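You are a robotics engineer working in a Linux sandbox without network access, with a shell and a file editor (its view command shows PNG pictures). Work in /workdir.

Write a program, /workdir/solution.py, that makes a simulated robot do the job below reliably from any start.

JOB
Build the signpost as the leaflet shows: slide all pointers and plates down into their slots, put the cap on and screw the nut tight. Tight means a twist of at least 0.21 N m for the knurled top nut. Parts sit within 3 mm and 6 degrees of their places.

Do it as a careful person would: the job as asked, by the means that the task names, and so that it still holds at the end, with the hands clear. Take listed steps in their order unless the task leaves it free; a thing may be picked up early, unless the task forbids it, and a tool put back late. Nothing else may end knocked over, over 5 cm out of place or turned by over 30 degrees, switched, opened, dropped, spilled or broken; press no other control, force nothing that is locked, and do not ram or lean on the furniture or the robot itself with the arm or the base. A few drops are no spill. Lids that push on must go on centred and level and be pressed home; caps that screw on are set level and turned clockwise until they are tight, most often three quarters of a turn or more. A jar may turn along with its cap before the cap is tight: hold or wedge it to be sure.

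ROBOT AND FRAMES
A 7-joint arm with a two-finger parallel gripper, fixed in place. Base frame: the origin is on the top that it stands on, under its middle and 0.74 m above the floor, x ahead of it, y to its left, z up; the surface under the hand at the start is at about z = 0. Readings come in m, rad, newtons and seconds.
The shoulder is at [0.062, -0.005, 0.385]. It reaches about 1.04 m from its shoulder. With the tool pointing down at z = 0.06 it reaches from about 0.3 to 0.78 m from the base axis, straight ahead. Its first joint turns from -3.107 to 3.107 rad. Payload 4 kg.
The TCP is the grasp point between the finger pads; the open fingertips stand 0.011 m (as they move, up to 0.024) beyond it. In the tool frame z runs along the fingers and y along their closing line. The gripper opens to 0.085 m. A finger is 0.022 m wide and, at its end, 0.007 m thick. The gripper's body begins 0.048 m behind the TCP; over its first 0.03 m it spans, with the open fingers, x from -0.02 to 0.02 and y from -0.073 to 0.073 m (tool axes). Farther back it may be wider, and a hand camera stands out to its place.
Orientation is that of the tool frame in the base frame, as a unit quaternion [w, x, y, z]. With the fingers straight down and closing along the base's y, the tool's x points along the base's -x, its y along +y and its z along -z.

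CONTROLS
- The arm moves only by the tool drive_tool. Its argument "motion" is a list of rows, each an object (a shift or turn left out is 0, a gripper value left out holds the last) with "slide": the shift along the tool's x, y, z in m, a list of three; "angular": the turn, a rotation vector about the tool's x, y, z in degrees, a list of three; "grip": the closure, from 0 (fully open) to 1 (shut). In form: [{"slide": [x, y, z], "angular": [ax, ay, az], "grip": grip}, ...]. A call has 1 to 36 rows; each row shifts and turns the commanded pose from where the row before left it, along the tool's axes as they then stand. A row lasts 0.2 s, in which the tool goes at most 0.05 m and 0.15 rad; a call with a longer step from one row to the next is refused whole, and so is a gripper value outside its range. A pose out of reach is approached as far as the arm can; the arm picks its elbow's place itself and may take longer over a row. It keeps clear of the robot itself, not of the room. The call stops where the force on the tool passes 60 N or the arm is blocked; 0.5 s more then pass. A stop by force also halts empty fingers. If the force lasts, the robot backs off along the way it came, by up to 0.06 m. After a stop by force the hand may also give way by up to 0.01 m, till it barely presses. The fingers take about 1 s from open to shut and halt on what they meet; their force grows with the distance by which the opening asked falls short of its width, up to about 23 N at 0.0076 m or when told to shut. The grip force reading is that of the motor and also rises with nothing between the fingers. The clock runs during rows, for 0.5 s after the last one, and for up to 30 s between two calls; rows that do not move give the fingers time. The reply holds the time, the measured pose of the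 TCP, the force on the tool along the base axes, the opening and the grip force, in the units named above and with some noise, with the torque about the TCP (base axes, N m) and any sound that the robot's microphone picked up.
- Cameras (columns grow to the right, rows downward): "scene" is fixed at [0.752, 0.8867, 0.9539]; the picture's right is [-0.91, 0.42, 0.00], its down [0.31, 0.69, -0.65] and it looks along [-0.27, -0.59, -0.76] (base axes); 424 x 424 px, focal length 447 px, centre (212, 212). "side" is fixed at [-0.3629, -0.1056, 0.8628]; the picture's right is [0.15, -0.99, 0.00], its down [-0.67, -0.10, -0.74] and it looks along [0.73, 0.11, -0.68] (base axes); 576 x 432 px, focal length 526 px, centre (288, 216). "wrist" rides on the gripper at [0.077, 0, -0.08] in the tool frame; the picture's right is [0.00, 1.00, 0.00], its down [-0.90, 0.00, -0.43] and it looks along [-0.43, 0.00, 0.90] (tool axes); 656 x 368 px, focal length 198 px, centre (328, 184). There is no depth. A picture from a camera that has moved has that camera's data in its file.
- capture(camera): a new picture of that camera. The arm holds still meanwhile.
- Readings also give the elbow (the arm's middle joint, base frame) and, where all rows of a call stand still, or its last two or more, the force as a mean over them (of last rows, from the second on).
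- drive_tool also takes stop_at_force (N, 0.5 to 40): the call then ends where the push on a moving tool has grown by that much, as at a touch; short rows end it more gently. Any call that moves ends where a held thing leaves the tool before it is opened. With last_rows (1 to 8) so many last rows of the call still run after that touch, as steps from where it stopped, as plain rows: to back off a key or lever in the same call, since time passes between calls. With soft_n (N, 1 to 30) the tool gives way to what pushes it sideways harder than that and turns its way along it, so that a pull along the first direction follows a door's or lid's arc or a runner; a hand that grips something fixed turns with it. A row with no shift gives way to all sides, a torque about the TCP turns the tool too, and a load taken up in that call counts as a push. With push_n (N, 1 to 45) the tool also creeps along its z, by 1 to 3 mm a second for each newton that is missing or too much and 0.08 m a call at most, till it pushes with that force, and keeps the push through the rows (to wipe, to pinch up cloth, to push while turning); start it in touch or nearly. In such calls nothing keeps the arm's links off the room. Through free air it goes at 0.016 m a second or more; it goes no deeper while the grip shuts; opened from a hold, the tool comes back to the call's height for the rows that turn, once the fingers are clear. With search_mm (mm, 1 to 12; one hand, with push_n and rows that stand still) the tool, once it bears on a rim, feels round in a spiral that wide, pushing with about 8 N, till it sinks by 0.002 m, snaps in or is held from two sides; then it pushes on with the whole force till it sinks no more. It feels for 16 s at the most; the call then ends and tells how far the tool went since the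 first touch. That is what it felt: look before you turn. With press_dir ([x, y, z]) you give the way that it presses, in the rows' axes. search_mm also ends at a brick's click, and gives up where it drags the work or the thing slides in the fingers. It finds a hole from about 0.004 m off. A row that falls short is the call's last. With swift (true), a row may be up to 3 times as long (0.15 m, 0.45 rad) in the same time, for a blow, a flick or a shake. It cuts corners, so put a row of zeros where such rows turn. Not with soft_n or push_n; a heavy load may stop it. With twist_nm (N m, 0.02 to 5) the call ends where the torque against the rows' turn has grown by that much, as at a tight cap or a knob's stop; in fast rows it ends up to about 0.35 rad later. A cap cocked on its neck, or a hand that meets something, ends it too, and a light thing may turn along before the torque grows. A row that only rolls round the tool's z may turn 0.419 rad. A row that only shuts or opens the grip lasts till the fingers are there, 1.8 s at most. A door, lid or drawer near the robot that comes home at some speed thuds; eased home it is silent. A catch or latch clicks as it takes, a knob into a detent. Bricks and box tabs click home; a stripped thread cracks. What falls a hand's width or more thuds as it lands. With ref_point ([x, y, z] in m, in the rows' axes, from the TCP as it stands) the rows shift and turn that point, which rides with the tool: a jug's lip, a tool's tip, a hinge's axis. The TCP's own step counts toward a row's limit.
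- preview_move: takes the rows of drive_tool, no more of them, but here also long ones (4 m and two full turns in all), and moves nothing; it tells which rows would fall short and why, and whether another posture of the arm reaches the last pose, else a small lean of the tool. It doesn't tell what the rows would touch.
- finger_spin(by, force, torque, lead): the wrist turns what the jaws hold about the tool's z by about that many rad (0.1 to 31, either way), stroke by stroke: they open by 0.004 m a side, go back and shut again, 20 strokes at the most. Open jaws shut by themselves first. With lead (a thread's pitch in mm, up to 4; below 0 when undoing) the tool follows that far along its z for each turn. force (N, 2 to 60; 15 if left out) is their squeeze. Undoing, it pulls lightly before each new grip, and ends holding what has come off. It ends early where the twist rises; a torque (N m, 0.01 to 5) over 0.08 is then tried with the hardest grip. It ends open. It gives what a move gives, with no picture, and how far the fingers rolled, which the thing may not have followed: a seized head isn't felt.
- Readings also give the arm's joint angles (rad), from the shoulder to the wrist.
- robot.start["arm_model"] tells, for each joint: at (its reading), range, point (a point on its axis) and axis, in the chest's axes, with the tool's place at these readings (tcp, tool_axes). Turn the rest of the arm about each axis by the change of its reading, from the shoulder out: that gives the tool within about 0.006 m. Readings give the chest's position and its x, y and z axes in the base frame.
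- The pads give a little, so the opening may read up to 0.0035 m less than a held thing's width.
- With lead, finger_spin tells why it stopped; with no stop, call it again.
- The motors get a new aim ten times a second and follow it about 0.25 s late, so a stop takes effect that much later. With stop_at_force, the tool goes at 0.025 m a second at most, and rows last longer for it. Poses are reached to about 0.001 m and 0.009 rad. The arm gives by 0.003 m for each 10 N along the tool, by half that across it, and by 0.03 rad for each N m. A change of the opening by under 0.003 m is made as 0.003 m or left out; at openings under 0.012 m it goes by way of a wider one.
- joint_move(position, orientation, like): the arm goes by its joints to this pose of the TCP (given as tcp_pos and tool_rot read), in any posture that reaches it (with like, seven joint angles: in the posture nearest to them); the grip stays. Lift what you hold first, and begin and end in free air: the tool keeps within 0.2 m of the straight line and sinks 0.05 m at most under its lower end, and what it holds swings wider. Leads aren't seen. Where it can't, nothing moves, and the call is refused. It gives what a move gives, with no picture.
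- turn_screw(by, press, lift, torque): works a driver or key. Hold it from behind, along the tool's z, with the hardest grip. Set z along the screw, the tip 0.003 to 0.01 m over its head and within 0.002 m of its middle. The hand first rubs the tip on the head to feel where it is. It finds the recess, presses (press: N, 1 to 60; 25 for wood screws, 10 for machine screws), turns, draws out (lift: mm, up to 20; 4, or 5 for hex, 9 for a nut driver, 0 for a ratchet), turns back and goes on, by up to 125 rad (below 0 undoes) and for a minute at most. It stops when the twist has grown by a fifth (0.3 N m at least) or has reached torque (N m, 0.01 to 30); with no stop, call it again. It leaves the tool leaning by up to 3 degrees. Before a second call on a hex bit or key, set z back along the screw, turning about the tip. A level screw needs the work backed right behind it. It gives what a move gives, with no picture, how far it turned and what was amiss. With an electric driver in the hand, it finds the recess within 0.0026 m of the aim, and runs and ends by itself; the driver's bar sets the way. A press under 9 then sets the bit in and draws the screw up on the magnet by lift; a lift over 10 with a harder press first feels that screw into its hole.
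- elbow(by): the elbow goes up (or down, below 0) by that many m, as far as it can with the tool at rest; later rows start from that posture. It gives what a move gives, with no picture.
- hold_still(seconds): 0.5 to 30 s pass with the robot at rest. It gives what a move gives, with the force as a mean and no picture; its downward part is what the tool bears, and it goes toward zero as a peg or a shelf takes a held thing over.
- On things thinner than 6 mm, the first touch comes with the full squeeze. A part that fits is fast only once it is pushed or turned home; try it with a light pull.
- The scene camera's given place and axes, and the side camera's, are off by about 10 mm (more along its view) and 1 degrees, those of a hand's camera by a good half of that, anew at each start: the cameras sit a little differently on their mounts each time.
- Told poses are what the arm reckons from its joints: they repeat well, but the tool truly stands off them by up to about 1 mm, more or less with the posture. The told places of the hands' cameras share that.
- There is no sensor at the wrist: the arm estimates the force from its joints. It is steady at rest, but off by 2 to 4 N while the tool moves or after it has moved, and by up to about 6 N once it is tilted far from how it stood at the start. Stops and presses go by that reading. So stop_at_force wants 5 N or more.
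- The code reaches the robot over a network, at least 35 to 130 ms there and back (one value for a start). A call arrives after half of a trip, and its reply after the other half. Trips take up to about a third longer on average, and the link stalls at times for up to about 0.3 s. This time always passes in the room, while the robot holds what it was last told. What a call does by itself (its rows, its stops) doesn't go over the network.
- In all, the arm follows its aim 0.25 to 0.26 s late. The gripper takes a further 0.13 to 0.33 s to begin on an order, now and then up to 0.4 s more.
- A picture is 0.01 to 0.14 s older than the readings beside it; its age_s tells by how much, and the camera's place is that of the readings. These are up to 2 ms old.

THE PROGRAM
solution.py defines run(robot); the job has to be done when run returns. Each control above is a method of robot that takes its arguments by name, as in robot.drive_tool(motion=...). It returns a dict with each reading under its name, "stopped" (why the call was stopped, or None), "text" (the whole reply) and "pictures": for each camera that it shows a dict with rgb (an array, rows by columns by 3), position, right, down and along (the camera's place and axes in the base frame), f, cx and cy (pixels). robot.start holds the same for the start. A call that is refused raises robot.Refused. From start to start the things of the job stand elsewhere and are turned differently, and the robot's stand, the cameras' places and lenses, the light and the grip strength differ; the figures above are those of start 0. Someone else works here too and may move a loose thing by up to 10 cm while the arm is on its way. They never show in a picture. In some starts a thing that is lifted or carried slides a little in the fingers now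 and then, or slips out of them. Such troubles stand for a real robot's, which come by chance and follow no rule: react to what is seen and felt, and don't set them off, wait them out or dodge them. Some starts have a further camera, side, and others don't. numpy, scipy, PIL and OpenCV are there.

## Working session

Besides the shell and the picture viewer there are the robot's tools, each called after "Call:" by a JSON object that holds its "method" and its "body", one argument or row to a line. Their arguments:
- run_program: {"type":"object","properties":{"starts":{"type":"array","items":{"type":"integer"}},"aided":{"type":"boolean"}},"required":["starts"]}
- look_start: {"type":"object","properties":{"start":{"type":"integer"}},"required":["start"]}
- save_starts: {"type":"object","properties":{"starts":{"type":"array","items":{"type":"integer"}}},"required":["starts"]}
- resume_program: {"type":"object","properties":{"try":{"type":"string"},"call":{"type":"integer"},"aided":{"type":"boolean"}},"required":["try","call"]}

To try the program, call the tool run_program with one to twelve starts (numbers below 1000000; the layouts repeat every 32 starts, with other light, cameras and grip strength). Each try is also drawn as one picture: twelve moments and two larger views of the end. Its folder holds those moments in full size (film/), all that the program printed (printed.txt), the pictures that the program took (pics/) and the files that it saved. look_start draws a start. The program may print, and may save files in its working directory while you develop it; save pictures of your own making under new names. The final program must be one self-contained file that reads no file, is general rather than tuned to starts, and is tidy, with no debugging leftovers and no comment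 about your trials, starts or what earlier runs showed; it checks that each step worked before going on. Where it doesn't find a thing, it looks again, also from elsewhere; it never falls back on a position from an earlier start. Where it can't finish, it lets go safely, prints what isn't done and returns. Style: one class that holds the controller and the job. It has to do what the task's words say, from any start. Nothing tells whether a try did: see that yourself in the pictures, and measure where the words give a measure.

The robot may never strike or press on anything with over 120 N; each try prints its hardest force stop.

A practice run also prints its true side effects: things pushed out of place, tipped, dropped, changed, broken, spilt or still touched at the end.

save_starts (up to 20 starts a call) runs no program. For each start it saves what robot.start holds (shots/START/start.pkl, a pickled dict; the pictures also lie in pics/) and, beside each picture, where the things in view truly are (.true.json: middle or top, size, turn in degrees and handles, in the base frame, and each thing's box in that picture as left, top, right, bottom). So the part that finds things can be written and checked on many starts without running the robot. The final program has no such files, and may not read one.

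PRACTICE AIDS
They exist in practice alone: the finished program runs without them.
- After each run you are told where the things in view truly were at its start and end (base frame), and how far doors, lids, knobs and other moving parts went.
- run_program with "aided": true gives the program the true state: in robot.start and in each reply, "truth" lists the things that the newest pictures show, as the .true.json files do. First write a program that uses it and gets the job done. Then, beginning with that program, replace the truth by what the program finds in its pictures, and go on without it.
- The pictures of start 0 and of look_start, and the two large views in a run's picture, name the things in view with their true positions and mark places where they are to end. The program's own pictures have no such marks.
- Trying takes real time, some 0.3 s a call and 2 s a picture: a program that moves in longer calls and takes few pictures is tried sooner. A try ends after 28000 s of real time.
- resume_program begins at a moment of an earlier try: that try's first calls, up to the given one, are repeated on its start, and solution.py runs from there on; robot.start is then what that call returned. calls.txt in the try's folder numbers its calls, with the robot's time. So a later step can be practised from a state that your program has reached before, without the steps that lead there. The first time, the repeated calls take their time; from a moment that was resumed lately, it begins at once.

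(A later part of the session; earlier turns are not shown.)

```bash
cd /workdir && sed -n 420,561p src/c_vision.py; cat src/d_arm.py
```

```text
    if not near:
        return 0, pose
    way = max(rests, key=lambda way: abs(0.01 + way.pose[2, :3] @ pose[2, :3]))
    sigma = np.r_[0.008, 0.008, way.sigma[0], [way.sigma[1:].max()] * 2, 0.1]
    pose = fit(shape, pose, near[:3], sigma, (4, 3, 2, 1.5), about=shift(*apply(pose, way.middle)))
    sunk = max(0, -0.003 - apply(pose, np.vstack(shape.corners))[:, 2].min())
    score = likeness(near, shape, colour_of(name), pose) - 25 * sunk - 0.03 * (way is not rests[0])
    return score + (0.15 * hole_shown(near, pose) / len(near) if shape is NUT else 0), pose


def place_at(views, name, site, chance):
    """The thing's likeliest pose near a site, and its likeness there."""
    shape, (length, width), _, rests = KINDS[kind_of(name)]
    colour, tries = colour_of(name), []
    for way, degrees in [(way, degrees) for way in rests for degrees in way.headings]:
        about = site @ turn('z', degrees) @ shift(*apply(way.pose, way.middle))
        own = inverse(about) @ site @ turn('z', degrees) @ way.pose
        near = best_views(views, shape, about @ own, 5)
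        if near:
            sigma = np.r_[0.006 + 0.08 * length, 0.008 + 0.3 * width, way.sigma, 0.08 + (0.003 + 0.1 * width) / length]
            step = climb(lambda pose, poses: contrast(near, shape, colour, pose, poses), about, own, sigma, chance)
            tries += [polish(near, name, about @ nudge(step) @ turn('z', off) @ own) for off in (0, -8, 8)]
    score, pose = best_of(tries)
    if pose is not None and shape is NUT:
        others = [turn('z', degrees) @ way.pose for way in rests for degrees in way.headings]
        return best_of(tries + [polish(views, name, shift(*middle_of(name, pose)[:2]) @ other) for other in others])
    return way_round(views, name, pose) if pose is not None and kind_of(name) in ALIKE else (score, pose)


def way_round(views, name, pose):
    """The likeliest of the poses in which the part looks much as in this one, and its likeness there."""
    tries = [polish(views, name, pose @ other) for other in ALIKE[kind_of(name)]]
    near = best_views(views, shape_of(name), pose, 3)
    edges = np.array([sum(explained(view, FINE[kind_of(name)], pose)[0] for view in near) for _, pose in tries])
    return tries[np.argmax([score for score, _ in tries] + 0.3 * edges / max(edges.max(), 1))]


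def home_in(views, name, about, own, sigma, chance):
    """The part's likeliest pose about @ step @ own, by colour and edges, and its likeness there."""
    def score(pose, poses):
        edges = np.mean([edge_match(view, shape_of(name), pose, poses) for view in views], 0)
        return contrast(views, shape_of(name), colour_of(name), pose, poses) + edges
    return polish(views, name, about @ nudge(climb(score, about, own, np.array(sigma), chance)) @ own)


def propped(views, name, pose, chance):
    """The part's likeliest pose near this one if it lies askew on something, and its likeness there."""
    shape, (length, _), _, _ = KINDS[kind_of(name)]
    near, middle, tries = best_views(views, shape, pose, 3), shift(*middle_of(name, pose)), []
    about = shift(z=0.008) @ middle @ turn('z', heading(pose) * (shape is POINTER))
    pitch = min(1, 0.07 / length)               # a long thing slopes less along its length
    for side, tilt in product(np.radians(range(0, 360, 45)), (0.25, 0.7)) if near else ():
        own = spin(tilt * np.array([np.cos(side), pitch * np.sin(side), 0])) @ inverse(about) @ shift(z=0.008) @ pose
        tries.append(home_in(near, name, about, own, [0.005, 0.005, 0.007, 0.2, 0.2 * pitch, 0.25 * pitch], chance))
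    return best_of(tries)


def attitudes(views, signs, name, post, chance):
    """Rough poses of any attitude, anywhere over the table, in which a flat part covers its colour best in the views.
    signs are pictures of how much each pixel speaks for the part (1) or against it (-1)."""
    shape, (length, _), _, _ = KINDS[kind_of(name)]
    middle = rest_of(name).middle
    marks, corners = shape.core - middle, np.vstack(shape.corners) - middle

    def merit(poses):
        points, face, total = apply_each(poses, marks), poses[:, :3, int(shape is POINTER)], 0
        for view, sign in zip(views, signs):
            facing = np.abs((face * unit(poses[:, :3, 3] - view.pose[:3, 3])).sum(1))
            total += (facing + 0.15) * lookup(sign, project(view, points)).mean(1)
        return total
    spots = apply(post @ shift(z=0.1), grid_of((BENCH[0], 0.012), (BENCH[1], 0.012), (0.096, 0.012)))
    votes, found = sum(lookup(sign, project(view, spots)) for view, sign in zip(views, signs)), []
    bar = max(0.9, 0.6 * votes.max())
    while votes.max() > bar and len(found) < 6:
        around = np.linalg.norm(spots - spots[votes.argmax()], axis=1) < 0.6 * length
        for _ in range(2):
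            poses = nudges(np.c_[chance.choice(spots[around & (votes > bar)], 40), np.zeros((40, 3))])
            for spread in 0.7 ** np.arange(12):
                steps = spread * chance.normal(size=(2000, 6)) * [0.04, 0.04, 0.04, 2, 1.2, 1.2]
                poses = np.vstack([poses, np.repeat(poses, 50, axis=0) @ nudges(steps)])
                lowest = apply_each(poses, corners)[..., 2].min(1)
                poses[:, 2, 3] += lowest.clip(0, 0.03) - lowest     # one corner bears on the table or on a stand
                poses = poses[np.argsort(merit(poses))[-40:]]
            found.append(poses[-1] @ shift(*-middle))
        votes[around] = 0
    return found


def best_of(finds):
    return max(finds, key=lambda found: found[0], default=(0, None))


def without(views, shape, pose, outside=False):
    """The views with this shape blanked out, or all that lies outside it."""
    cut = []
    for view in views:
        mask = paint(np.zeros(view.clear.shape, np.uint8), view, [apply(pose, c) for c in shape.corners], 1)
        keep = 1 - cv2.dilate(1 - mask if outside else mask, np.ones((3, 3)))
        tints(view)
        maps = {key: image for key, image in view.maps.items() if key == 'tints' or not isinstance(key, str)}
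        cut.append(SimpleNamespace(**{**vars(view), 'clear': view.clear * keep, 'maps': maps}))
    return cut


def legibility(views, name, pose):
    """For each view that shows a pointer at this pose: how well its words match the right way up and upside down."""
    words = np.zeros((60, 520), np.uint8)
    cv2.putText(words, WORDS[name], (10, 40), cv2.FONT_HERSHEY_SIMPLEX, 1.2, 255, 4, cv2.LINE_AA)
    left, _, width, _ = cv2.boundingRect(words)
    patterns = [cv2.GaussianBlur(cv2.resize(words[:, left:left + width].astype(np.float32), size,
                                            interpolation=cv2.INTER_AREA), (0, 0), 2)
                for size in product((276, 284, 292), (46, 53, 60))]
    matches = [(0, 0)]
    for view in best_views(views, POINTER, pose, 3):
        side = 1 if apply(inverse(pose), view.pose[:3, 3])[1] > 0 else -1
        x, z = np.meshgrid(np.arange(25, 188, 0.5)[::-side], np.arange(18, -18, -0.5))
        pixels = project(view, apply(pose, np.dstack([x, np.full(x.shape, 2 * side), z]) / 1000))
        face = lookup(view.rgb, pixels)[..., 1]
        ink = (face - np.median(face)) * lookup(view.clear, pixels) * (-1 if name == 'yellow pointer' else 1)
        matches.append([max(cv2.matchTemplate(ink[::way, ::way].copy(), pattern, cv2.TM_CCOEFF_NORMED).max()
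                            for pattern in patterns) for way in (1, -1)])
    return np.array(matches)


def recess_lead(view, pose):
    """How much better a view from close by shows the cap's recess and hole at this pose than with it turned over."""
    eye = apply(inverse(pose), view.pose[:3, 3])
    this_way, other_way = (explained(view, CAP_MARKS, way)[0] for way in (pose, turned_over('post cap', pose)))
    return (this_way - other_way) * ramp(abs(unit(eye)[2]), 0.2, 0.5) * (np.linalg.norm(eye) < 0.33)


def top_heaviness(views, pose):
    """How much bolder the house name plate's top line is than its bottom line, as far as the views show its face."""
    y, z = np.meshgrid(np.arange(-26, 26, 0.5), np.arange(15, 27))
    lead = 0
    for view in best_views(views, PLATE, pose, 3):
        if unit(apply(inverse(pose), view.pose[:3, 3]))[0] > 0.3:
            lines = [np.dstack([np.full(y.shape, 11), y, way * z]) / 1000 for way in (1, -1)]
            pixels = project(view, apply(pose, lines))
            top, bottom = lookup(tints(view), pixels)[..., 2].std(2).mean(1)
            lead += (top - bottom) * (lookup(view.clear, pixels).min() > 0.99)
    return lead


# ---------------------------------------------------------------- the arm

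def arm_model(start):
    """The joints' axes at the start's readings, in the base frame, and what the closed-form solver needs."""
    told = start['arm_model']
    chest = frame(start['chest axes'], start['chest position'])
    axes = unit(np.array(told['axis']) @ chest[:3, :3].T)
    arm = SimpleNamespace(at=np.array(told['at']), limits=np.array(told['range']), points=apply(chest, told['point']),
                          axes=axes, cross=np.array([np.cross(np.eye(3), a) for a in axes]),
                          tool=chest @ frame(told['tool_axes'], told['tcp']))
    tool, joints, _ = forward(arm, np.zeros(7))
    arm.shoulder = np.r_[joints[0, 0, :2], joints[0, 1, 2]]
    arm.upper, arm.fore, arm.hand = np.diff(np.r_[joints[0, [1, 3, 5], 2], tool[0, 2, 3]])
    arm.upright = tool[0, :3, :3]
    return arm


def forward(arm, angles):
    """For rows of joint angles: the tool's poses, and the joints' points and axes."""
    change = np.atleast_2d(angles) - arm.at
    moved = np.tile(np.eye(4), (len(change), 1, 1))
    points, axes = np.empty((2, len(change), 7, 3))
    for j, (point, cross) in enumerate(zip(arm.points, arm.cross)):
        points[:, j] = moved[:, :3, :3] @ point + moved[:, :3, 3]
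        axes[:, j] = moved[:, :3, :3] @ arm.axes[j]
        angle = change[:, j, None, None]
        moved[:, :3, :3] = moved[:, :3, :3] @ (np.eye(3) + np.sin(angle) * cross + (1 - np.cos(angle)) * cross @ cross)
        moved[:, :3, 3] = points[:, j] - moved[:, :3, :3] @ point
    return moved @ arm.tool, points, axes


def settle(arm, poses, angles, steps=8):
    """The joint angles near the given ones that reach the poses, and by how far they miss."""
    angles = np.atleast_2d(angles).copy()
    for _ in range(steps):
        tool, points, axes = forward(arm, angles)
        twist = Rotation.from_matrix(poses[..., :3, :3] @ tool[:, :3, :3].transpose(0, 2, 1)).as_rotvec()
        error = np.c_[poses[..., :3, 3] - tool[:, :3, 3], 0.3 * twist]
        rates = np.concatenate([np.cross(axes, tool[:, None, :3, 3] - points), 0.3 * axes], 2)
        pull = np.linalg.solve(rates.transpose(0, 2, 1) @ rates + 1e-4 * np.eye(6), error[..., None])
        angles += np.clip((rates @ pull)[..., 0], -0.3, 0.3)
    return angles, np.linalg.norm(error, axis=1)


def postures(arm, poses, swivel):
    """Closed-form joint angles with the elbow swung out of the vertical by swivel, leaving out the small
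    offsets of the links. The wrist always bends the same way. Rows out of reach have a straight elbow."""
    reach = poses[:, :3, 3] - arm.hand * poses[:, :3, 2] - arm.shoulder
    length = np.linalg.norm(reach, axis=1)
    way = unit(reach)
    above = unit(UP - way * way[:, 2:])
    lift = np.arccos(np.clip((arm.upper ** 2 + length ** 2 - arm.fore ** 2) / (2 * arm.upper * length), -1, 1))
    aside = np.cos(swivel) * above + np.sin(swivel) * np.cross(way, above)
    upper = np.cos(lift)[:, None] * way + np.sin(lift)[:, None] * aside
    ahead = np.where((upper[:, :2] * way[:, :2]).sum(1) < 0, -1, 1)
    first, second = np.arctan2(ahead * upper[:, 1], ahead * upper[:, 0]), ahead * np.arccos(upper[:, 2].clip(-1, 1))
    fore = Rotation.from_euler('ZY', np.c_[first, second]).inv().apply(unit(reach - arm.upper * upper))
    third, fourth = -np.arctan2(fore[:, 1], fore[:, 0]), np.arccos(fore[:, 2].clip(-1, 1))
    elbow = Rotation.from_euler('ZY', np.c_[first, second]) * Rotation.from_euler('ZY', np.c_[-third, fourth])
    wrist = elbow.inv().as_matrix() @ poses[:, :3, :3] @ arm.upright.T
    return np.c_[first, second, third, fourth, -np.arctan2(wrist[:, 1, 2], wrist[:, 0, 2]),
                 np.arccos(wrist[:, 2, 2].clip(-1, 1)), -np.arctan2(wrist[:, 2, 1], -wrist[:, 2, 0])]


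def strain(arm, angles):
    """How awkward postures are: 0 well inside the joints' ranges, infinite outside them."""
    room = np.minimum(angles - arm.limits[:, 0] - [0, 0, 0, 0.17, 0, 0, 0], arm.limits[:, 1] - angles)
    return np.where(room.min(-1) > 0.03, (np.maximum(0, 1 - room / 0.4) ** 2).sum(-1), np.inf)


def box(pose, low, high):
    """An obstacle: the box from low to high (mm) in the frame of the pose."""
    low, high = np.array(low) / 1000, np.array(high) / 1000
    return SimpleNamespace(local=inverse(pose @ shift(*(low + high) / 2)), half=(high - low) / 2)


def gaps(balls, boxes):
    """For rows of balls: each row's least gap to any of the boxes, up to FAR."""
    def distance(points, obstacle):
        out = np.abs(apply(obstacle.local, points)) - obstacle.half
        return np.sqrt((np.maximum(out, 0) ** 2).sum(-1)) + np.minimum(out.max(-1), 0)
    middle = balls[..., :3].mean(1)
    size = (np.linalg.norm(balls[..., :3] - middle[:, None], axis=2) + balls[..., 3]).max(1)
    least = np.full(len(balls), FAR)
    for obstacle in boxes:
        near = distance(middle, obstacle) - size < least
        if near.any():
            least[near] = np.minimum(least[near], (distance(balls[near, :, :3], obstacle) - balls[near, :, 3]).min(1))
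    return least


def carried(poses, balls):
    """Balls of the tool frame, placed at each of the poses."""
    centres = apply_each(poses, balls[:, :3])
    return np.concatenate([centres, np.broadcast_to(balls[:, 3:], (*centres.shape[:2], 1))], 2)


def arm_balls(points):
    """The arm as balls, from its joints' points; the first six are the upper arm and the elbow."""
    links = [(1, 3, s, 0.058) for s in (0.2, 0.36, 0.52, 0.68, 0.84)] + [(3, 5, 0, 0.072)]
    links += [(3, 5, s, 0.052) for s in (0.2, 0.4, 0.6, 0.8)] + [(5, 6, 0, 0.057)]
    links += [(5, 6, s, 0.045) for s in (0.25, 0.5, 0.75)]
    a, b, share, radius = np.array(links).T
    centres = points[:, a.astype(int)] * (1 - share[:, None]) + points[:, b.astype(int)] * share[:, None]
    return np.concatenate([centres, np.broadcast_to(radius[:, None], (*centres.shape[:2], 1))], 2)


FAR = 0.08
ROBOT_STAND = [box(np.eye(4), (-105, -145, 0), (120, 225, 103)), box(np.eye(4), (-85, 145, 0), (-15, 215, 900)),
               box(np.eye(4), (-85, 125, 775), (50, 235, 900))]         # its plate, its mast and the mast's head
ROBOT_COLUMN = box(np.eye(4), (5, -55, 0), (115, 55, 440))
TABLE = box(np.eye(4), (-3000, -3000, -1000), (3000, 3000, 0))


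def fixtures(post):
    """The table, the wall behind it with its window frame, and the post."""
    wall = [((-2000, 458, 0), (2000, 1000, 2000)), ((-2000, 430, 280), (2000, 1000, 2000))]
    return [TABLE] + [box(post, *bounds) for bounds in wall + BULK['post']]


def stance_costs(kind):
    """For each stance and hold: what it costs to set the part down so from that hold."""
    holds, costs = HOLDS[kind], []
    for stance, cost in STANCES[kind]:
        gap = np.zeros(len(holds.gape))
        for gape in np.unique(holds.gape):
            rows = holds.gape == gape
            gap[rows] = gaps(carried(stance @ holds.grip[rows], hand_balls(gape)), [TABLE])
        slant = np.arccos(-(stance @ holds.grip)[:, 2, 2].clip(-1, 1))
        costs.append(np.where((gap > 0.001) & (slant < 1.65), cost + 0.3 * slant, np.inf))
    return np.array(costs)


SETTING_DOWN = {kind: stance_costs(kind) for kind in STANCES}
```

```bash
cd /workdir && cat src/e_ctrl.py
```

```text
# ---------------------------------------------------------------- the controller and the job

BACK = 0.05                     # the hand's straight way to a part and away from it
LIFT = 0.045                    # a part's straight way up from the table
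HOVER = 0.03                    # and down to the post
ENGAGED = 0.04                  # a T that is this deep in its slot slides on by itself
STRAIGHT_WRIST = 0.2            # rad; with its wrist straighter than this, a pose does not fix the arm's posture
LEVERS = np.array([3, 3, 2, 2, 1.2, 1.2, 0.6])      # about how far each joint moves the hand, in proportion
DOUBTFUL = 0.25                 # a likeness that is worth a closer look
REGRASP = 4                     # what setting a part down to grasp it anew counts among the costs

Setback = RuntimeError          # a step did not work: the job looks again and takes another go at it


class SignpostBuilder:
    """The controller and the job."""

    def __init__(self, robot):
        self.robot = robot
        self.arm = arm_model(robot.start)
        self.chance = np.random.default_rng(0)
        self.read(robot.start)
        self.aim = self.tool                    # the commanded pose
        self.mount = None                       # the hand camera's pose in the tool frame
        self.post = None
        self.room = [TABLE]                     # what never moves, as boxes
        self.things = {}                        # where the other things were last seen
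        self.done = []
        self.on_post = None                     # the part that went to the post and is yet to be checked there
        self.held = None                        # the part in the hand, and its hold
        self.hold = None
        self.grasped = None                     # its pose in the tool frame at the grasp, and as last measured
        self.in_hand = None
        self.goal = self.tool                   # where the arm last set out for
        self.shunned = []                       # the goals after which the present step had a setback

    # ------------------------------------------------------------ moving

    def read(self, reply):
        w, x, y, z = reply['tool_rot']
        self.tool = frame(Rotation.from_quat([x, y, z, w]).as_matrix().T, reply['tcp_pos'])
        self.angles = np.array(reply['joint angles'])
        self.opening = reply['width']
        self.reply = reply
        return reply

    def drive(self, poses, step=0.02, **options):
        """Go straight from pose to pose. Tells why the arm stopped short, or None."""
        rows, at = [], self.aim
        for goal in poses:
            change = step_of(inverse(at) @ goal)
            count = int(np.ceil(max(np.linalg.norm(change[:3]) / step, np.linalg.norm(change[3:]) / 0.1, 1)))
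            rows += [at @ nudge(change * (k + 1) / count) for k in range(count)]
            at = goal
        for first in range(0, len(rows), 36):
            part = rows[first:first + 36]
            steps = [step_of(inverse(a) @ b) for a, b in zip([self.aim] + part, part)]
            motion = [{'slide': s[:3].tolist(), 'angular': np.degrees(s[3:]).tolist()} for s in steps]
            stopped = self.read(self.robot.drive_tool(motion=motion, **options))['stopped']
            if stopped or np.abs(step_of(inverse(part[-1]) @ self.tool) / [1, 1, 1, 8, 8, 8]).max() > 0.006:
                self.aim = self.tool
                return stopped or 'it fell short'
            self.aim = part[-1]
        return None

    def move(self, *poses, **options):
        """Drive through free air."""
        stopped = self.drive(poses, **options)
        if stopped:
            raise Setback(f'the arm stopped: {stopped}')

    def set_fingers(self, opening):
        self.read(self.robot.drive_tool(motion=[{'grip': float(np.clip(1 - opening / 0.085, 0, 1))}]))

    def obstacles(self, without=(), things=None):
        boxes = list(self.room)
        if self.post is not None and 'leaflet' not in self.things:
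            boxes.append(box(self.post, (-650, 100, 0), (650, 440, 275)))
        for name, pose in (self.things if things is None else things).items():
            if name != self.held and name not in without:
                fall = pose[2, 3] - seat_of(name)[2, 3] if name == self.on_post else 0      # it may yet slide down
                boxes += [box(shift(z=-down) @ pose, *bounds) for bounds in BULK[kind_of(name)]
                          for down in np.linspace(0, fall, int(abs(fall) / 0.02 + 1.9))]
        return boxes

    def own_balls(self):
        """The hand and its load as balls in the tool frame."""
        balls = hand_balls(self.opening)
        return np.vstack([balls, carried(self.in_hand[None], BALLS[kind_of(self.held)])[0]]) if self.held else balls

    def arm_gap(self, angles, boxes, balls):
        """The least gap of the arm's links to the boxes, and of the hand's balls to the arm itself."""
        tool, points, _ = forward(self.arm, angles)
        links, hand = arm_balls(points), carried(tool, balls[::3])
        own = np.linalg.norm(hand[:, :, None, :3] - links[:, None, :9, :3], axis=3)
        own = (own - hand[:, :, None, 3] - links[:, None, :9, 3]).min((1, 2))
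        return np.min([gaps(links[:, :10], boxes + ROBOT_STAND), gaps(links[:, 10:], boxes + ROBOT_STAND),
                       gaps(links[:, 6:], [ROBOT_COLUMN]), own], 0)

    @staticmethod
    def hand_gap(poses, boxes, balls):
        return gaps(carried(poses, balls), boxes + ROBOT_STAND + [ROBOT_COLUMN])

    def room_at(self, poses):
        """The gap that the arm, the hand and its load would keep to everything at these poses close by."""
        boxes, balls = self.obstacles(), self.own_balls()
        angles, miss = settle(self.arm, poses, np.tile(self.angles, (len(poses), 1)))
        gap = np.minimum(self.hand_gap(poses, boxes, balls), self.arm_gap(angles, boxes, balls))
        return np.where((miss < 1e-3) & np.isfinite(strain(self.arm, angles)), gap, -1)

    def posture_costs(self, chains):
        """For chains of tool poses that are driven in one posture: all postures' joint angles, and their costs."""
        angles, costs = [], []
        for swivel in (0, 0.35, -0.35, 0.7, -0.7):
            chain = postures(self.arm, chains.reshape(-1, 4, 4), swivel).reshape(*chains.shape[:2], 7)
            jump = np.abs(np.diff(chain, axis=1, prepend=chain[:, :1])).max((1, 2))
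            angles.append(chain)
            costs.append(np.where(jump < 1.2, strain(self.arm, chain).max(1), np.inf)
                         + abs(swivel) + 2 * (chain[..., 5].min(1) < STRAIGHT_WRIST))
        return np.stack(angles, 1), np.stack(costs, 1)

    def reach_costs(self, chains, costs):
        """The costs of the chains with that of their best posture, not yet minding what the arm may meet."""
        costs = np.array(costs, float)
        open_ = np.isfinite(costs)
        if open_.any():
            costs[open_] += self.posture_costs(chains[open_])[1].min(1)
        return costs

    def choose(self, chains, costs, boxes, balls, travel_cost=0.1):
        """The cheapest chain of tool poses that the arm can follow: its index and first joint angles, or None."""
        indices = np.flatnonzero(np.isfinite(costs))
        if not len(indices):
            return None
        angles, extra = self.posture_costs(chains[indices])
        total = extra + np.asarray(costs)[indices, None] + travel_cost * np.abs(angles[:, :, 0] - self.angles).max(2)
        for goal in self.shunned:
            apart = np.linalg.norm((chains[indices, 0] - goal)[:, :3] * [0.15, 0.15, 0.15, 1], axis=(1, 2))
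            total += 2 * ramp(apart, 0.08, 0)[:, None]
        order = np.argsort(total, axis=None)[:min(np.isfinite(total).sum(), 1200)]
        for first in range(0, len(order), 40):
            index, posture = np.unravel_index(order[first:first + 40], total.shape)
            exact, miss = settle(self.arm, np.vstack(chains[indices[index]]), np.vstack(angles[index, posture]))
            fine = (miss < 5e-4) & np.isfinite(strain(self.arm, exact)) & (self.arm_gap(exact, boxes, balls) > 0.008)
            for k in np.flatnonzero(fine.reshape(len(index), -1).all(1)):
                return indices[index[k]], exact[k * chains.shape[1]]
        return None

    def route(self, goal, detour):
        """Joint angles to pass, from where the arm is to the goal, that keep it and its load clear of everything.
        detour rules out the plain ways."""
        boxes, balls = self.obstacles(), self.own_balls()
        ends = np.array([self.angles, goal])

        def gaps_at(angles):
            tool = forward(self.arm, angles)[0]
            return tool[:, :3, 3], np.c_[self.hand_gap(tool, boxes, balls), self.arm_gap(angles, boxes, balls)]
        end_places, end_gaps = gaps_at(ends)

        def free(a, b):
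            count = int(np.abs((b - a) * LEVERS).sum() / 0.08) + 2
            places, found = gaps_at(np.linspace(a, b, count))
            away = np.linalg.norm(places[:, None] - end_places, axis=2, keepdims=True)
            return (found >= np.minimum((end_gaps - 0.003 + 0.1 * away).min(1), 0.025)).all()

        def raised(angles, height):
            pose = forward(self.arm, angles)[0][0]
            outward = np.linalg.norm(pose[:2, 3]) - np.clip(np.linalg.norm(pose[:2, 3]), 0.4, 0.55)
            pose[:3, 3] += height * (UP - 1.5 * outward * unit(pose[:3, 3] * [1, 1, 0]))
            return np.clip(settle(self.arm, pose, angles, 5)[0][0], *(self.arm.limits + [0.05, -0.05]).T)

        if not detour and free(*ends):
            return [goal]
        first, last = ([end] + [r for r in (raised(end, h) for h in (0.06, 0.12, 0.2, 0.3))
                                if r[5] > STRAIGHT_WRIST and free(end, r)] for end in ends)
        for _, i, j in sorted((i + j, i, j) for i in range(len(first)) for j in range(len(last)))[1:]:
            if not detour and free(first[i], last[j]):
                return [first[i]][:i] + [last[j]][:j] + [goal]
        return self.explore(first, last, free)

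    def explore(self, first, last, free):
        """Grow random trees of postures from both ends of a way until they meet. Each begins with an end and the
        postures that are free from it. Gives the corners of the way, at least two, or None."""
        trees = [[[end]] + [[end, angles] for angles in near] for end, *near in (first, last)]

        def nearest(tree, angles):
            return min(tree, key=lambda way: np.linalg.norm((way[-1] - angles) * LEVERS))
        for side in [0, 1] * 400:
            tree = trees[1 - side if self.chance.random() < 0.2 else side]
            target = self.chance.normal(tree[self.chance.integers(len(tree))][-1], self.chance.uniform(0.1, 0.9))
            way = nearest(trees[side], target)
            steps = (way[-1] + share * (target - way[-1]) for share in (1, 0.4, 0.15))
            angles = next((step for step in steps if np.isfinite(strain(self.arm, step)) and step[5] > STRAIGHT_WRIST
                           and free(way[-1], step)), None)
            if angles is None:
                continue
            trees[side].append(way + [angles])
            other = nearest(trees[1 - side], angles)
            if free(angles, other[-1]):
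                way = (way + [angles] + other[::-1])[::1 - 2 * side]
                for k in range(len(way) - 2, 0, -1):
                    if len(way) > 3 and free(way[k - 1], way[k + 1]):
                        del way[k]
                return way[1:]
        return None

    def swing(self, pose, angles):
        """Take the arm by its joints to the pose, in this posture. Tells whether the robot took the order."""
        x, y, z, w = Rotation.from_matrix(pose[:3, :3]).as_quat().tolist()
        try:
            reply = self.robot.joint_move(position=pose[:3, 3].tolist(), orientation=[w, x, y, z], like=angles.tolist())
        except self.robot.Refused:
            return False
        self.read(reply)
        self.aim = self.tool if reply['stopped'] else pose
        if reply['stopped']:
            raise Setback(f'the arm stopped: {reply["stopped"]}')
        return True

    def travel(self, pose, corners):
        """Bring the tool to the pose, by way of these joint angles. Tells whether it got there."""
        leg = 0.1 if self.held == 'knurled top nut' else 0.9        # slowly with what would roll far if it fell
        for corner in corners:
            count = int(np.abs((corner - self.angles) * [1, 1, 1, 1, 0.7, 0.7, 0.4]).max() / leg) + 1
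            for angles in np.linspace(self.angles, corner, count + 1)[1:-1]:
                if abs(angles[5]) > STRAIGHT_WRIST:
                    self.swing(forward(self.arm, angles)[0][0], angles)
            if not self.swing(pose if corner is corners[-1] else forward(self.arm, corner)[0][0], corner):
                return False
        return True

    def get_clear(self):
        """Draw the hand up or back until it is in free air."""
        for _ in range(6):
            ways = np.array([self.aim, shift(z=0.025) @ self.aim, self.aim @ shift(z=-0.025)])
            gap = self.hand_gap(ways, self.obstacles(), self.own_balls())
            if gap[0] > 0.001:
                return
            self.drive([ways[1 + gap[1:].argmax()]], step=0.01, stop_at_force=10)

    def go_to_best(self, chains, costs, travel_cost=0.1):
        """Travel to the start of the cheapest of these chains that the arm can get to and follow. Gives its index."""
        costs = np.array(costs, float)
        self.get_clear()
        for _ in range(8):
            choice = self.choose(chains, costs, self.obstacles(), self.own_balls(), travel_cost)
            if choice is None:
                break
            index, angles = choice
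            self.goal = chains[index, 0]
            for detour in (False, True):
                corners = self.route(angles, detour)
                if corners is None:
                    break
                if self.travel(self.goal, corners):
                    return index
            costs[index] = np.inf
        raise Setback('no clear way for the arm')

    def go_to_free(self, poses, costs):
        clear = self.hand_gap(poses, self.obstacles(), self.own_balls()) > 0.025
        return self.go_to_best(poses[:, None], np.where(clear, costs, np.inf), 0.3)
```

```bash
cd /workdir && cat src/f_look.py
```

```text
    # ------------------------------------------------------------ looking

    def look(self):
        """A picture of the hand's camera."""
        view = make_view(self.robot.capture(camera='wrist')['pictures']['wrist'])
        if self.mount is None:
            self.mount = inverse(self.tool) @ view.pose
        view.tool, view.pose = self.tool, self.tool @ self.mount
        links = arm_balls(forward(self.arm, self.angles)[1])[0, :10]
        paint(view.clear, view, [apply(view.tool, part) for part in finger_outlines(self.opening)]
              + [ball[:3] + ball[3] * grid_of(*[(0.8, 0.8)] * 3) for ball in links], 0)
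        view.clear = cv2.erode(view.clear, np.ones((5, 5)) if self.post is not None else np.ones((25, 25)))
        if self.post is not None:
            view.table = paint(np.zeros_like(view.clear), view, [apply(self.post, BENCH_TOP.corners[0])], 1)
        return view

    def look_at(self, target, distance, dislike=None):
        """A picture of the target from about that distance. dislike gives a cost for each place of the camera."""
        eyes, costs = [], []
        for side, slant, stretch in product(range(0, 360, 20), (12, 25, 38, 50, 62), (1, 1.3, 1.7)):
            eyes.append(shift(*target) @ turn('z', side) @ turn('y', slant) @ shift(z=distance * stretch))
            costs.append(slant / 40 + 3 * (stretch - 1))
        eyes = np.array(eyes)
        costs = costs + (dislike(eyes[:, :3, 3]) if dislike else np.zeros(len(eyes)))
        rolls = np.array([turn('x', 180) @ turn('z', roll) @ turn('x', -17) for roll in range(30, 360, 60)])
        poses = (eyes[:, None] @ rolls @ inverse(self.mount)).reshape(-1, 4, 4)
        self.go_to_free(poses, np.repeat(costs, len(rolls)) + np.arccos(-poses[:, 2, 2].clip(-1, 1)))
        return self.look()

    def look_closely(self, name, pose, earlier=(), from_the_side=False):
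        """A picture that shows the thing's face unhidden, from another side than the earlier pictures."""
        shape, (length, _), _, _ = KINDS[kind_of(name)]
        middle, marks = middle_of(name, pose), apply(pose, shape.core[::3])
        face = {'pointer': pose[:3, 1], 'plate': pose[:3, 0], 'cap': pose[:3, 2], 'nut': UP}[kind_of(name)]
        one_sided = name == 'house name plate' and face[2] > -0.5 and not any(
            apply(inverse(pose), view.pose[:3, 3])[0] > 0.05 for view in earlier)
        screens = self.screens(name)

        def dislike(eyes):
            ways = unit(eyes - middle)
            hidden = [np.any([blocked(s, p, eye, marks, 0.99) for s, p in screens], 0).mean() for eye in eyes]
            same = sum(np.maximum(0, 1 - np.linalg.norm(ways - unit(v.pose[:3, 3] - middle), axis=1) / 0.9)
                       for v in earlier)
            facing = ways @ face if one_sided else np.abs(ways @ face)
            return (6 * np.array(hidden) + 4 * np.maximum(0, 0.55 - facing) + 4 * same
                    + 6 * from_the_side * ways[:, 2])
        return self.look_at(middle, 0.17 + 0.35 * length, dislike)

    def find_post(self):
        """Find the post, tell its front by the slots, and learn on it how the hand's camera truly sits."""
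        views = [make_view(self.robot.capture(camera='scene')['pictures']['scene']), self.look()]
        here, roll = self.tool[:3, 3], -np.sign(self.angles[6] + 1e-3) * np.array([100, 120, 80])
        for _ in range(3):
            for place, votes in post_sites(views):
                if votes > 0.4 or (len(views) == 4 and votes > 0.05):
                    try:
                        return self.inspect_post(place)
                    except Setback:
                        self.room = [TABLE]
            views.append(self.over_post(here, 0.42, heading(self.aim) + roll))
        raise Setback('the post was not found')

    def over_post(self, place, height, degrees):
        """Take the upright hand over a place, with its camera on the side of one of these bearings."""
        poses = np.array([shift(*place[:2], height) @ turn('z', d) @ shift(x) @ turn('x', 180)
                          for x in (-0.02, 0.01) for d in degrees])
        self.go_to_free(poses, np.repeat([0, 0.5], len(degrees)))
        return self.look()

    def inspect_post(self, place):
        self.room = [TABLE, box(shift(*place), (-70, -70, 0), (70, 70, 255))]
        views = [self.over_post(place, 0.34, range(0, 360, 20))]
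        post, match = post_in(views[0], shift(*place), 0.045, range(0, 360, 5))
        if match < 0.3:
            raise Setback('no post here')
        bearing = heading(self.aim)
        for offset in sorted((90, 180, 270), reverse=bool(self.angles[6] > 0)):
            with suppress(Setback):
                views.append(self.over_post(post[:2, 3], 0.305, bearing + offset + np.array([0, 10, -10])))
        views.append(self.over_post(post[:2, 3], 0.42, heading(self.aim) + np.array([0, 15, -15])))
        mount, post, match = calibrate(views, self.mount, post, rough=True)
        if match < 0.35:
            raise Setback('no post here')
        self.mount, self.post, self.room = mount, post, fixtures(post)
        return views

    def refine_post(self, views):
        """Slanted views of the post's top settle what the upright ones leave open."""
        top, slanted = apply(self.post, [0, 0, POST_TOP]), []
        for side in (30, 150, 270):
            wanted = apply(self.post @ shift(z=POST_TOP) @ turn('z', side) @ turn('y', 55), 0.13 * UP)
            slanted.append(self.look_at(top, 0.13, lambda eyes: 40 * np.linalg.norm(eyes - wanted, axis=1)))
        self.mount, self.post, _ = calibrate(views + slanted, self.mount, self.post, rough=False)

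    def table_only(self, views, but):
        """The views with all blanked out that is known not to be the thing asked for, or a base of it."""
        for shape, pose in ((ROBOT, np.eye(4)), (POST, self.post), (POST_FOOT, self.post)):
            views = without(views, shape, pose)
        if but == 'leaflet':
            return views
        views = without(views, ROLLING_SPACE if kind_of(but) == 'nut' else BENCH_TOP, self.post, outside=True)
        bases = {'plate': ['rack', 'stand'], 'rack': []}.get(kind_of(but), ['rack'])
        for name, pose in self.things.items():
            if name not in (but, self.held) and kind_of(name) not in bases:
                views = without(views, shape_of(name), pose)
        return views

    def in_sight(self, views, name, pose):
        """The views with just those things blanked out that hide some of the part at this pose."""
        marks, cut = apply(pose, shape_of(name).core), []
        for view in views:
            for shape, place in self.screens(name):
                if blocked(shape, place, view.pose[:3, 3], marks, 0.97).any():
                    view, = without([view], shape, place)
            cut.append(view)
        return cut

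    def screens(self, name):
        """The shapes and poses of the things that may hide this one."""
        others = [(shape_of(n), pose) for n, pose in self.things.items() if n != name and n in (*STEPS, 'leaflet')]
        return [(POST, self.post), (ROBOT, np.eye(4))] + others

    def leaning(self, views, name, so_far):
        """Where the find so far is weak, try whether a flat part leans against something, in whatever attitude.
        Gives the better find."""
        if so_far[0] > 0.55 or kind_of(name) not in ALIKE:
            return so_far
        shape, middle, plain, bare = shape_of(name), shift(*rest_of(name).middle), views, views
        for other, place in self.screens(name):
            bare = without(bare, other, place)
            if any(other is motley for motley in (POST, ROBOT, LEAFLET)):
                plain = without(plain, other, place)
        coloured = [np.minimum(2.5 * shade(view, colour_of(name)), 1) for view in plain]
        signs = [like - (1 - like) * view.clear for like, view in zip(coloured, bare)]
        bar, best = max(so_far[0] + 0.1, 0.5), so_far
        for rough in self.expected(name) + attitudes(views, signs, name, self.post, self.chance):
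            near = best_views(self.in_sight(best_views(views, shape, rough, 8), name, rough), shape, rough, 4)
            if len(near) > 1:
                sigma = [0.006, 0.003, 0.004, 0.15, 0.04, 0.04]
                homed = home_in(near, name, rough @ middle, inverse(middle), sigma, self.chance)[1]
                score, pose = best_of([way_round(near, name, rough), way_round(near, name, homed)])
                if score > bar and (shape is PLATE or legibility(near, name, pose).max() > 0.45):
                    bar, best = score, (score, self.right_way_up(name, near, pose))
        return best

    def expected(self, name):
        """Poses where the thing is likely to be: where it was, or for a plate beside the other one."""
        if name in self.things:
            return [self.things[name]]
        beside = self.things.get('snowflake plate')
        return [beside @ shift(y=y) for y in (0.09, -0.09)] if name == 'house name plate' and beside is not None else []

    def stand_under_plates(self):
        """The stand shows too little of itself while the plates are in it, but they tell where it is."""
        plates = [self.things.get(name) for name in STEPS if kind_of(name) == 'plate']
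        if all(pose is not None and pose[2, 3] > 0.04 for pose in plates):
            a, b = (pose[:2, 3] + 0.0055 * pose[:2, 0] for pose in plates)
            if np.linalg.norm(a - b) < 0.12:
                return shift(*(a + b) / 2) @ turn('z', np.degrees(np.arctan2(*(a - b)[::-1])))
        return None

    def search(self, name, views, close_by=True):
        """The thing's likeness in these views and its pose. The place where it is expected has the first say."""
        if name == 'plate stand' and self.stand_under_plates() is not None:
            return 1, self.stand_under_plates()
        views, finds = self.table_only(views, name), []

        def weighed(score, pose):
            if kind_of(name) != 'pointer' or pose is None:
                return score, pose
            legible = legibility(views, name, pose).max()
            if name != 'brown pointer':
                return score * (1 - 0.5 * close_by * ramp(legible, 0.4, 0.2)), pose
            score = min(score + 0.15 * ramp(legible, 0.6, 0.75), 0.7)   # the wooden stands look like it, but for words
            return score * (0.3 + 0.85 * ramp(legible, 0.3, 0.65)), pose

        for pose in self.expected(name):
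            site = shift(*middle_of(name, pose)[:2]) @ turn('z', heading(pose) + 90 * (kind_of(name) == 'plate'))
            finds += [weighed(*polish(views, name, pose)), weighed(*place_at(views, name, site, self.chance))]
        score, pose = best_of(finds)
        bar = score + 0.3 * (score > DOUBTFUL)
        for site in sites(views, name, self.post, 6 if name == 'brown pointer' else 3) if bar < 0.7 else []:
            found = weighed(*place_at(views, name, site, self.chance))
            if found[0] > bar:
                bar, (score, pose) = found[0], found
        if close_by and score > DOUBTFUL:
            found = weighed(*propped(views, name, pose, self.chance))
            if found[0] > max(score + 0.1, 0.5):
                score, pose = found
        two_ways = pose is not None and kind_of(name) in ('pointer', 'plate', 'cap')
        return score, self.right_way_up(name, views if close_by else [], pose) if two_ways else pose

    def right_way_up(self, name, views, pose):
        """The part's pose, turned over if its looks, or else where it was before, say that its top is the other way."""
        likely = pose[2, 2]
        for last in self.expected(name):        # a sign that topples falls with its top away from where it stood
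            likely += pose[:3, 2] @ (last[:3, 2] + 10 * (middle_of(name, pose) - middle_of(name, last)) * [1, 1, 0])
        if kind_of(name) == 'pointer':
            up, down = legibility(views, name, pose).T
            lead = np.maximum(up, down) ** 2 @ (up - down) + 0.01 * likely
        elif kind_of(name) == 'cap':
            lead = 3 * likely + sum(recess_lead(view, pose) for view in views)
        else:
            lead = 0.005 * likely + (top_heaviness(views, pose) if name == 'house name plate' else 0)
        return pose if lead >= 0 else turned_over(name, pose)

    def survey(self, views, names):
        """Look over the table's four quarters and note where these things are. Gives those that are in doubt."""
        views, doubtful = list(views), []
        marks = apply(self.post @ shift(*self.chance.uniform(-0.04, 0.04, 2)), lattice((-300, 300), (-170, 130), [0]))
        for mark in sorted(marks, key=lambda m: np.arctan2(m[1], m[0]) * np.sign(-self.tool[1, 3])):
            with suppress(Setback):
                views.append(self.look_at(mark, 0.42))
        for name in names:
            self.things.pop(name, None)
            for _ in range(2):
                score, pose = self.leaning(views, name, self.search(name, views, close_by=False))
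                if score > (0.05 if name in STEPS else DOUBTFUL):
                    self.things[name] = pose
                if score > 0.5:
                    break
            else:
                doubtful.append(name)
        return doubtful

    def locate(self, name):
        """Measure a thing's pose from close by, and look for it if it is not where it was. Gives the pictures."""
        earlier = []
        for _ in range(6):
            if name not in self.things:
                self.survey(earlier, [name])
                continue
            before = self.things[name]
            try:
                views = [self.look_closely(name, before, earlier[-1:])]
                views.append(self.look_closely(name, before, views))
            except Setback:                     # a place that can't be looked at is likely a false find
                del self.things[name]
                raise
            earlier += views
            score, pose = self.leaning(earlier[-6:], name, self.search(name, views))
            if score > 0.37 and np.linalg.norm(middle_of(name, pose) - middle_of(name, before)) < 0.05:
                self.things[name] = pose
                self.check_neighbours(name, views)
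                return views
            if score <= 0.37:                   # it may have been moved between the two pictures
                score, pose = self.search(name, views[1:])
            if score > 0.37:
                self.things[name] = pose
            else:
                self.survey(earlier, [name])
        self.things.pop(name, None)
        raise Setback(f'the {name} was not found')

    def loose(self, but):
        """The other parts that are known to lie about."""
        return [name for name in STEPS if name not in (but, *self.done) and name in self.things]

    def apart(self, name, other):
        return np.linalg.norm(middle_of(name, self.things[name]) - middle_of(other, self.things[other]))

    def check_neighbours(self, name, views):
        """Correct the places of the loose things round a part, where its pictures show them elsewhere."""
        for other in self.loose(name):
            if self.apart(name, other) < 0.16:
                there, _ = polish(self.table_only(views, other), other, self.things[other])
                score, pose = self.search(other, views) if there < 0.3 else (0, None)
                if score > 0.5:
                    self.things[other] = pose

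    def gauge(self):
        """Measure how the held part sits between the fingers, against three different backgrounds.
        Tells whether it shows there, and still much as it was grasped."""
        start, views = self.aim, [self.look()]
        for side in (1, -1):
            aside = shift(z=0.008) @ start @ [shift(0.4 * y, y) for y in side * np.array([0.035, 0.02, 0.008, 0])]
            self.drive([aside[np.minimum(self.room_at(aside), 0.008).argmax()]])
            views.append(self.look())
        self.drive([start])
        self.check_grip()
        match, pose = between_fingers(views, self.mount, self.held, self.grasped)
        if match > 0.3:
            self.in_hand = pose
        return match > 0.3 and abs(step_of(pose @ inverse(self.grasped))[4]) < np.radians(12)

    def sight_post(self, view):
        """By how much this picture shows the post shifted: the arm's own small errors differ with its posture."""
        screens = [(shape_of(self.held), view.tool @ self.in_hand)]
        screens += [(shape_of(name), self.things[name]) for name in self.done]
        seen = fit(POST, self.post, [view], np.array([0.0006, 0.0006, 0, 0, 0, 0]), (2.5, 1.5, 1.2),
                   pair=lambda *given: sharp_edges(*given, screens))
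        return seen[:3, 3] - self.post[:3, 3]

    def height_on_post(self, name):
        """How far above its seat the part shows, or None if it isn't on the post."""
        shape, seat = shape_of(name), self.post @ seat_of(name)
        heights = np.arange(-0.003, rise_of(name), 0.001)
        poses, views = np.array([shift(z=h) @ seat for h in heights]), []
        for _ in range(3):
            views.append(self.look_closely(name, seat, views, from_the_side=True))
            scores = (contrast(views[-1:], shape, colour_of(name), seat, poses)
                      + edge_match(views[-1], shape, seat, poses, [(POST, self.post)]))
            if scores.max() > 0.55:
                return heights[scores.argmax()]
        return None
```

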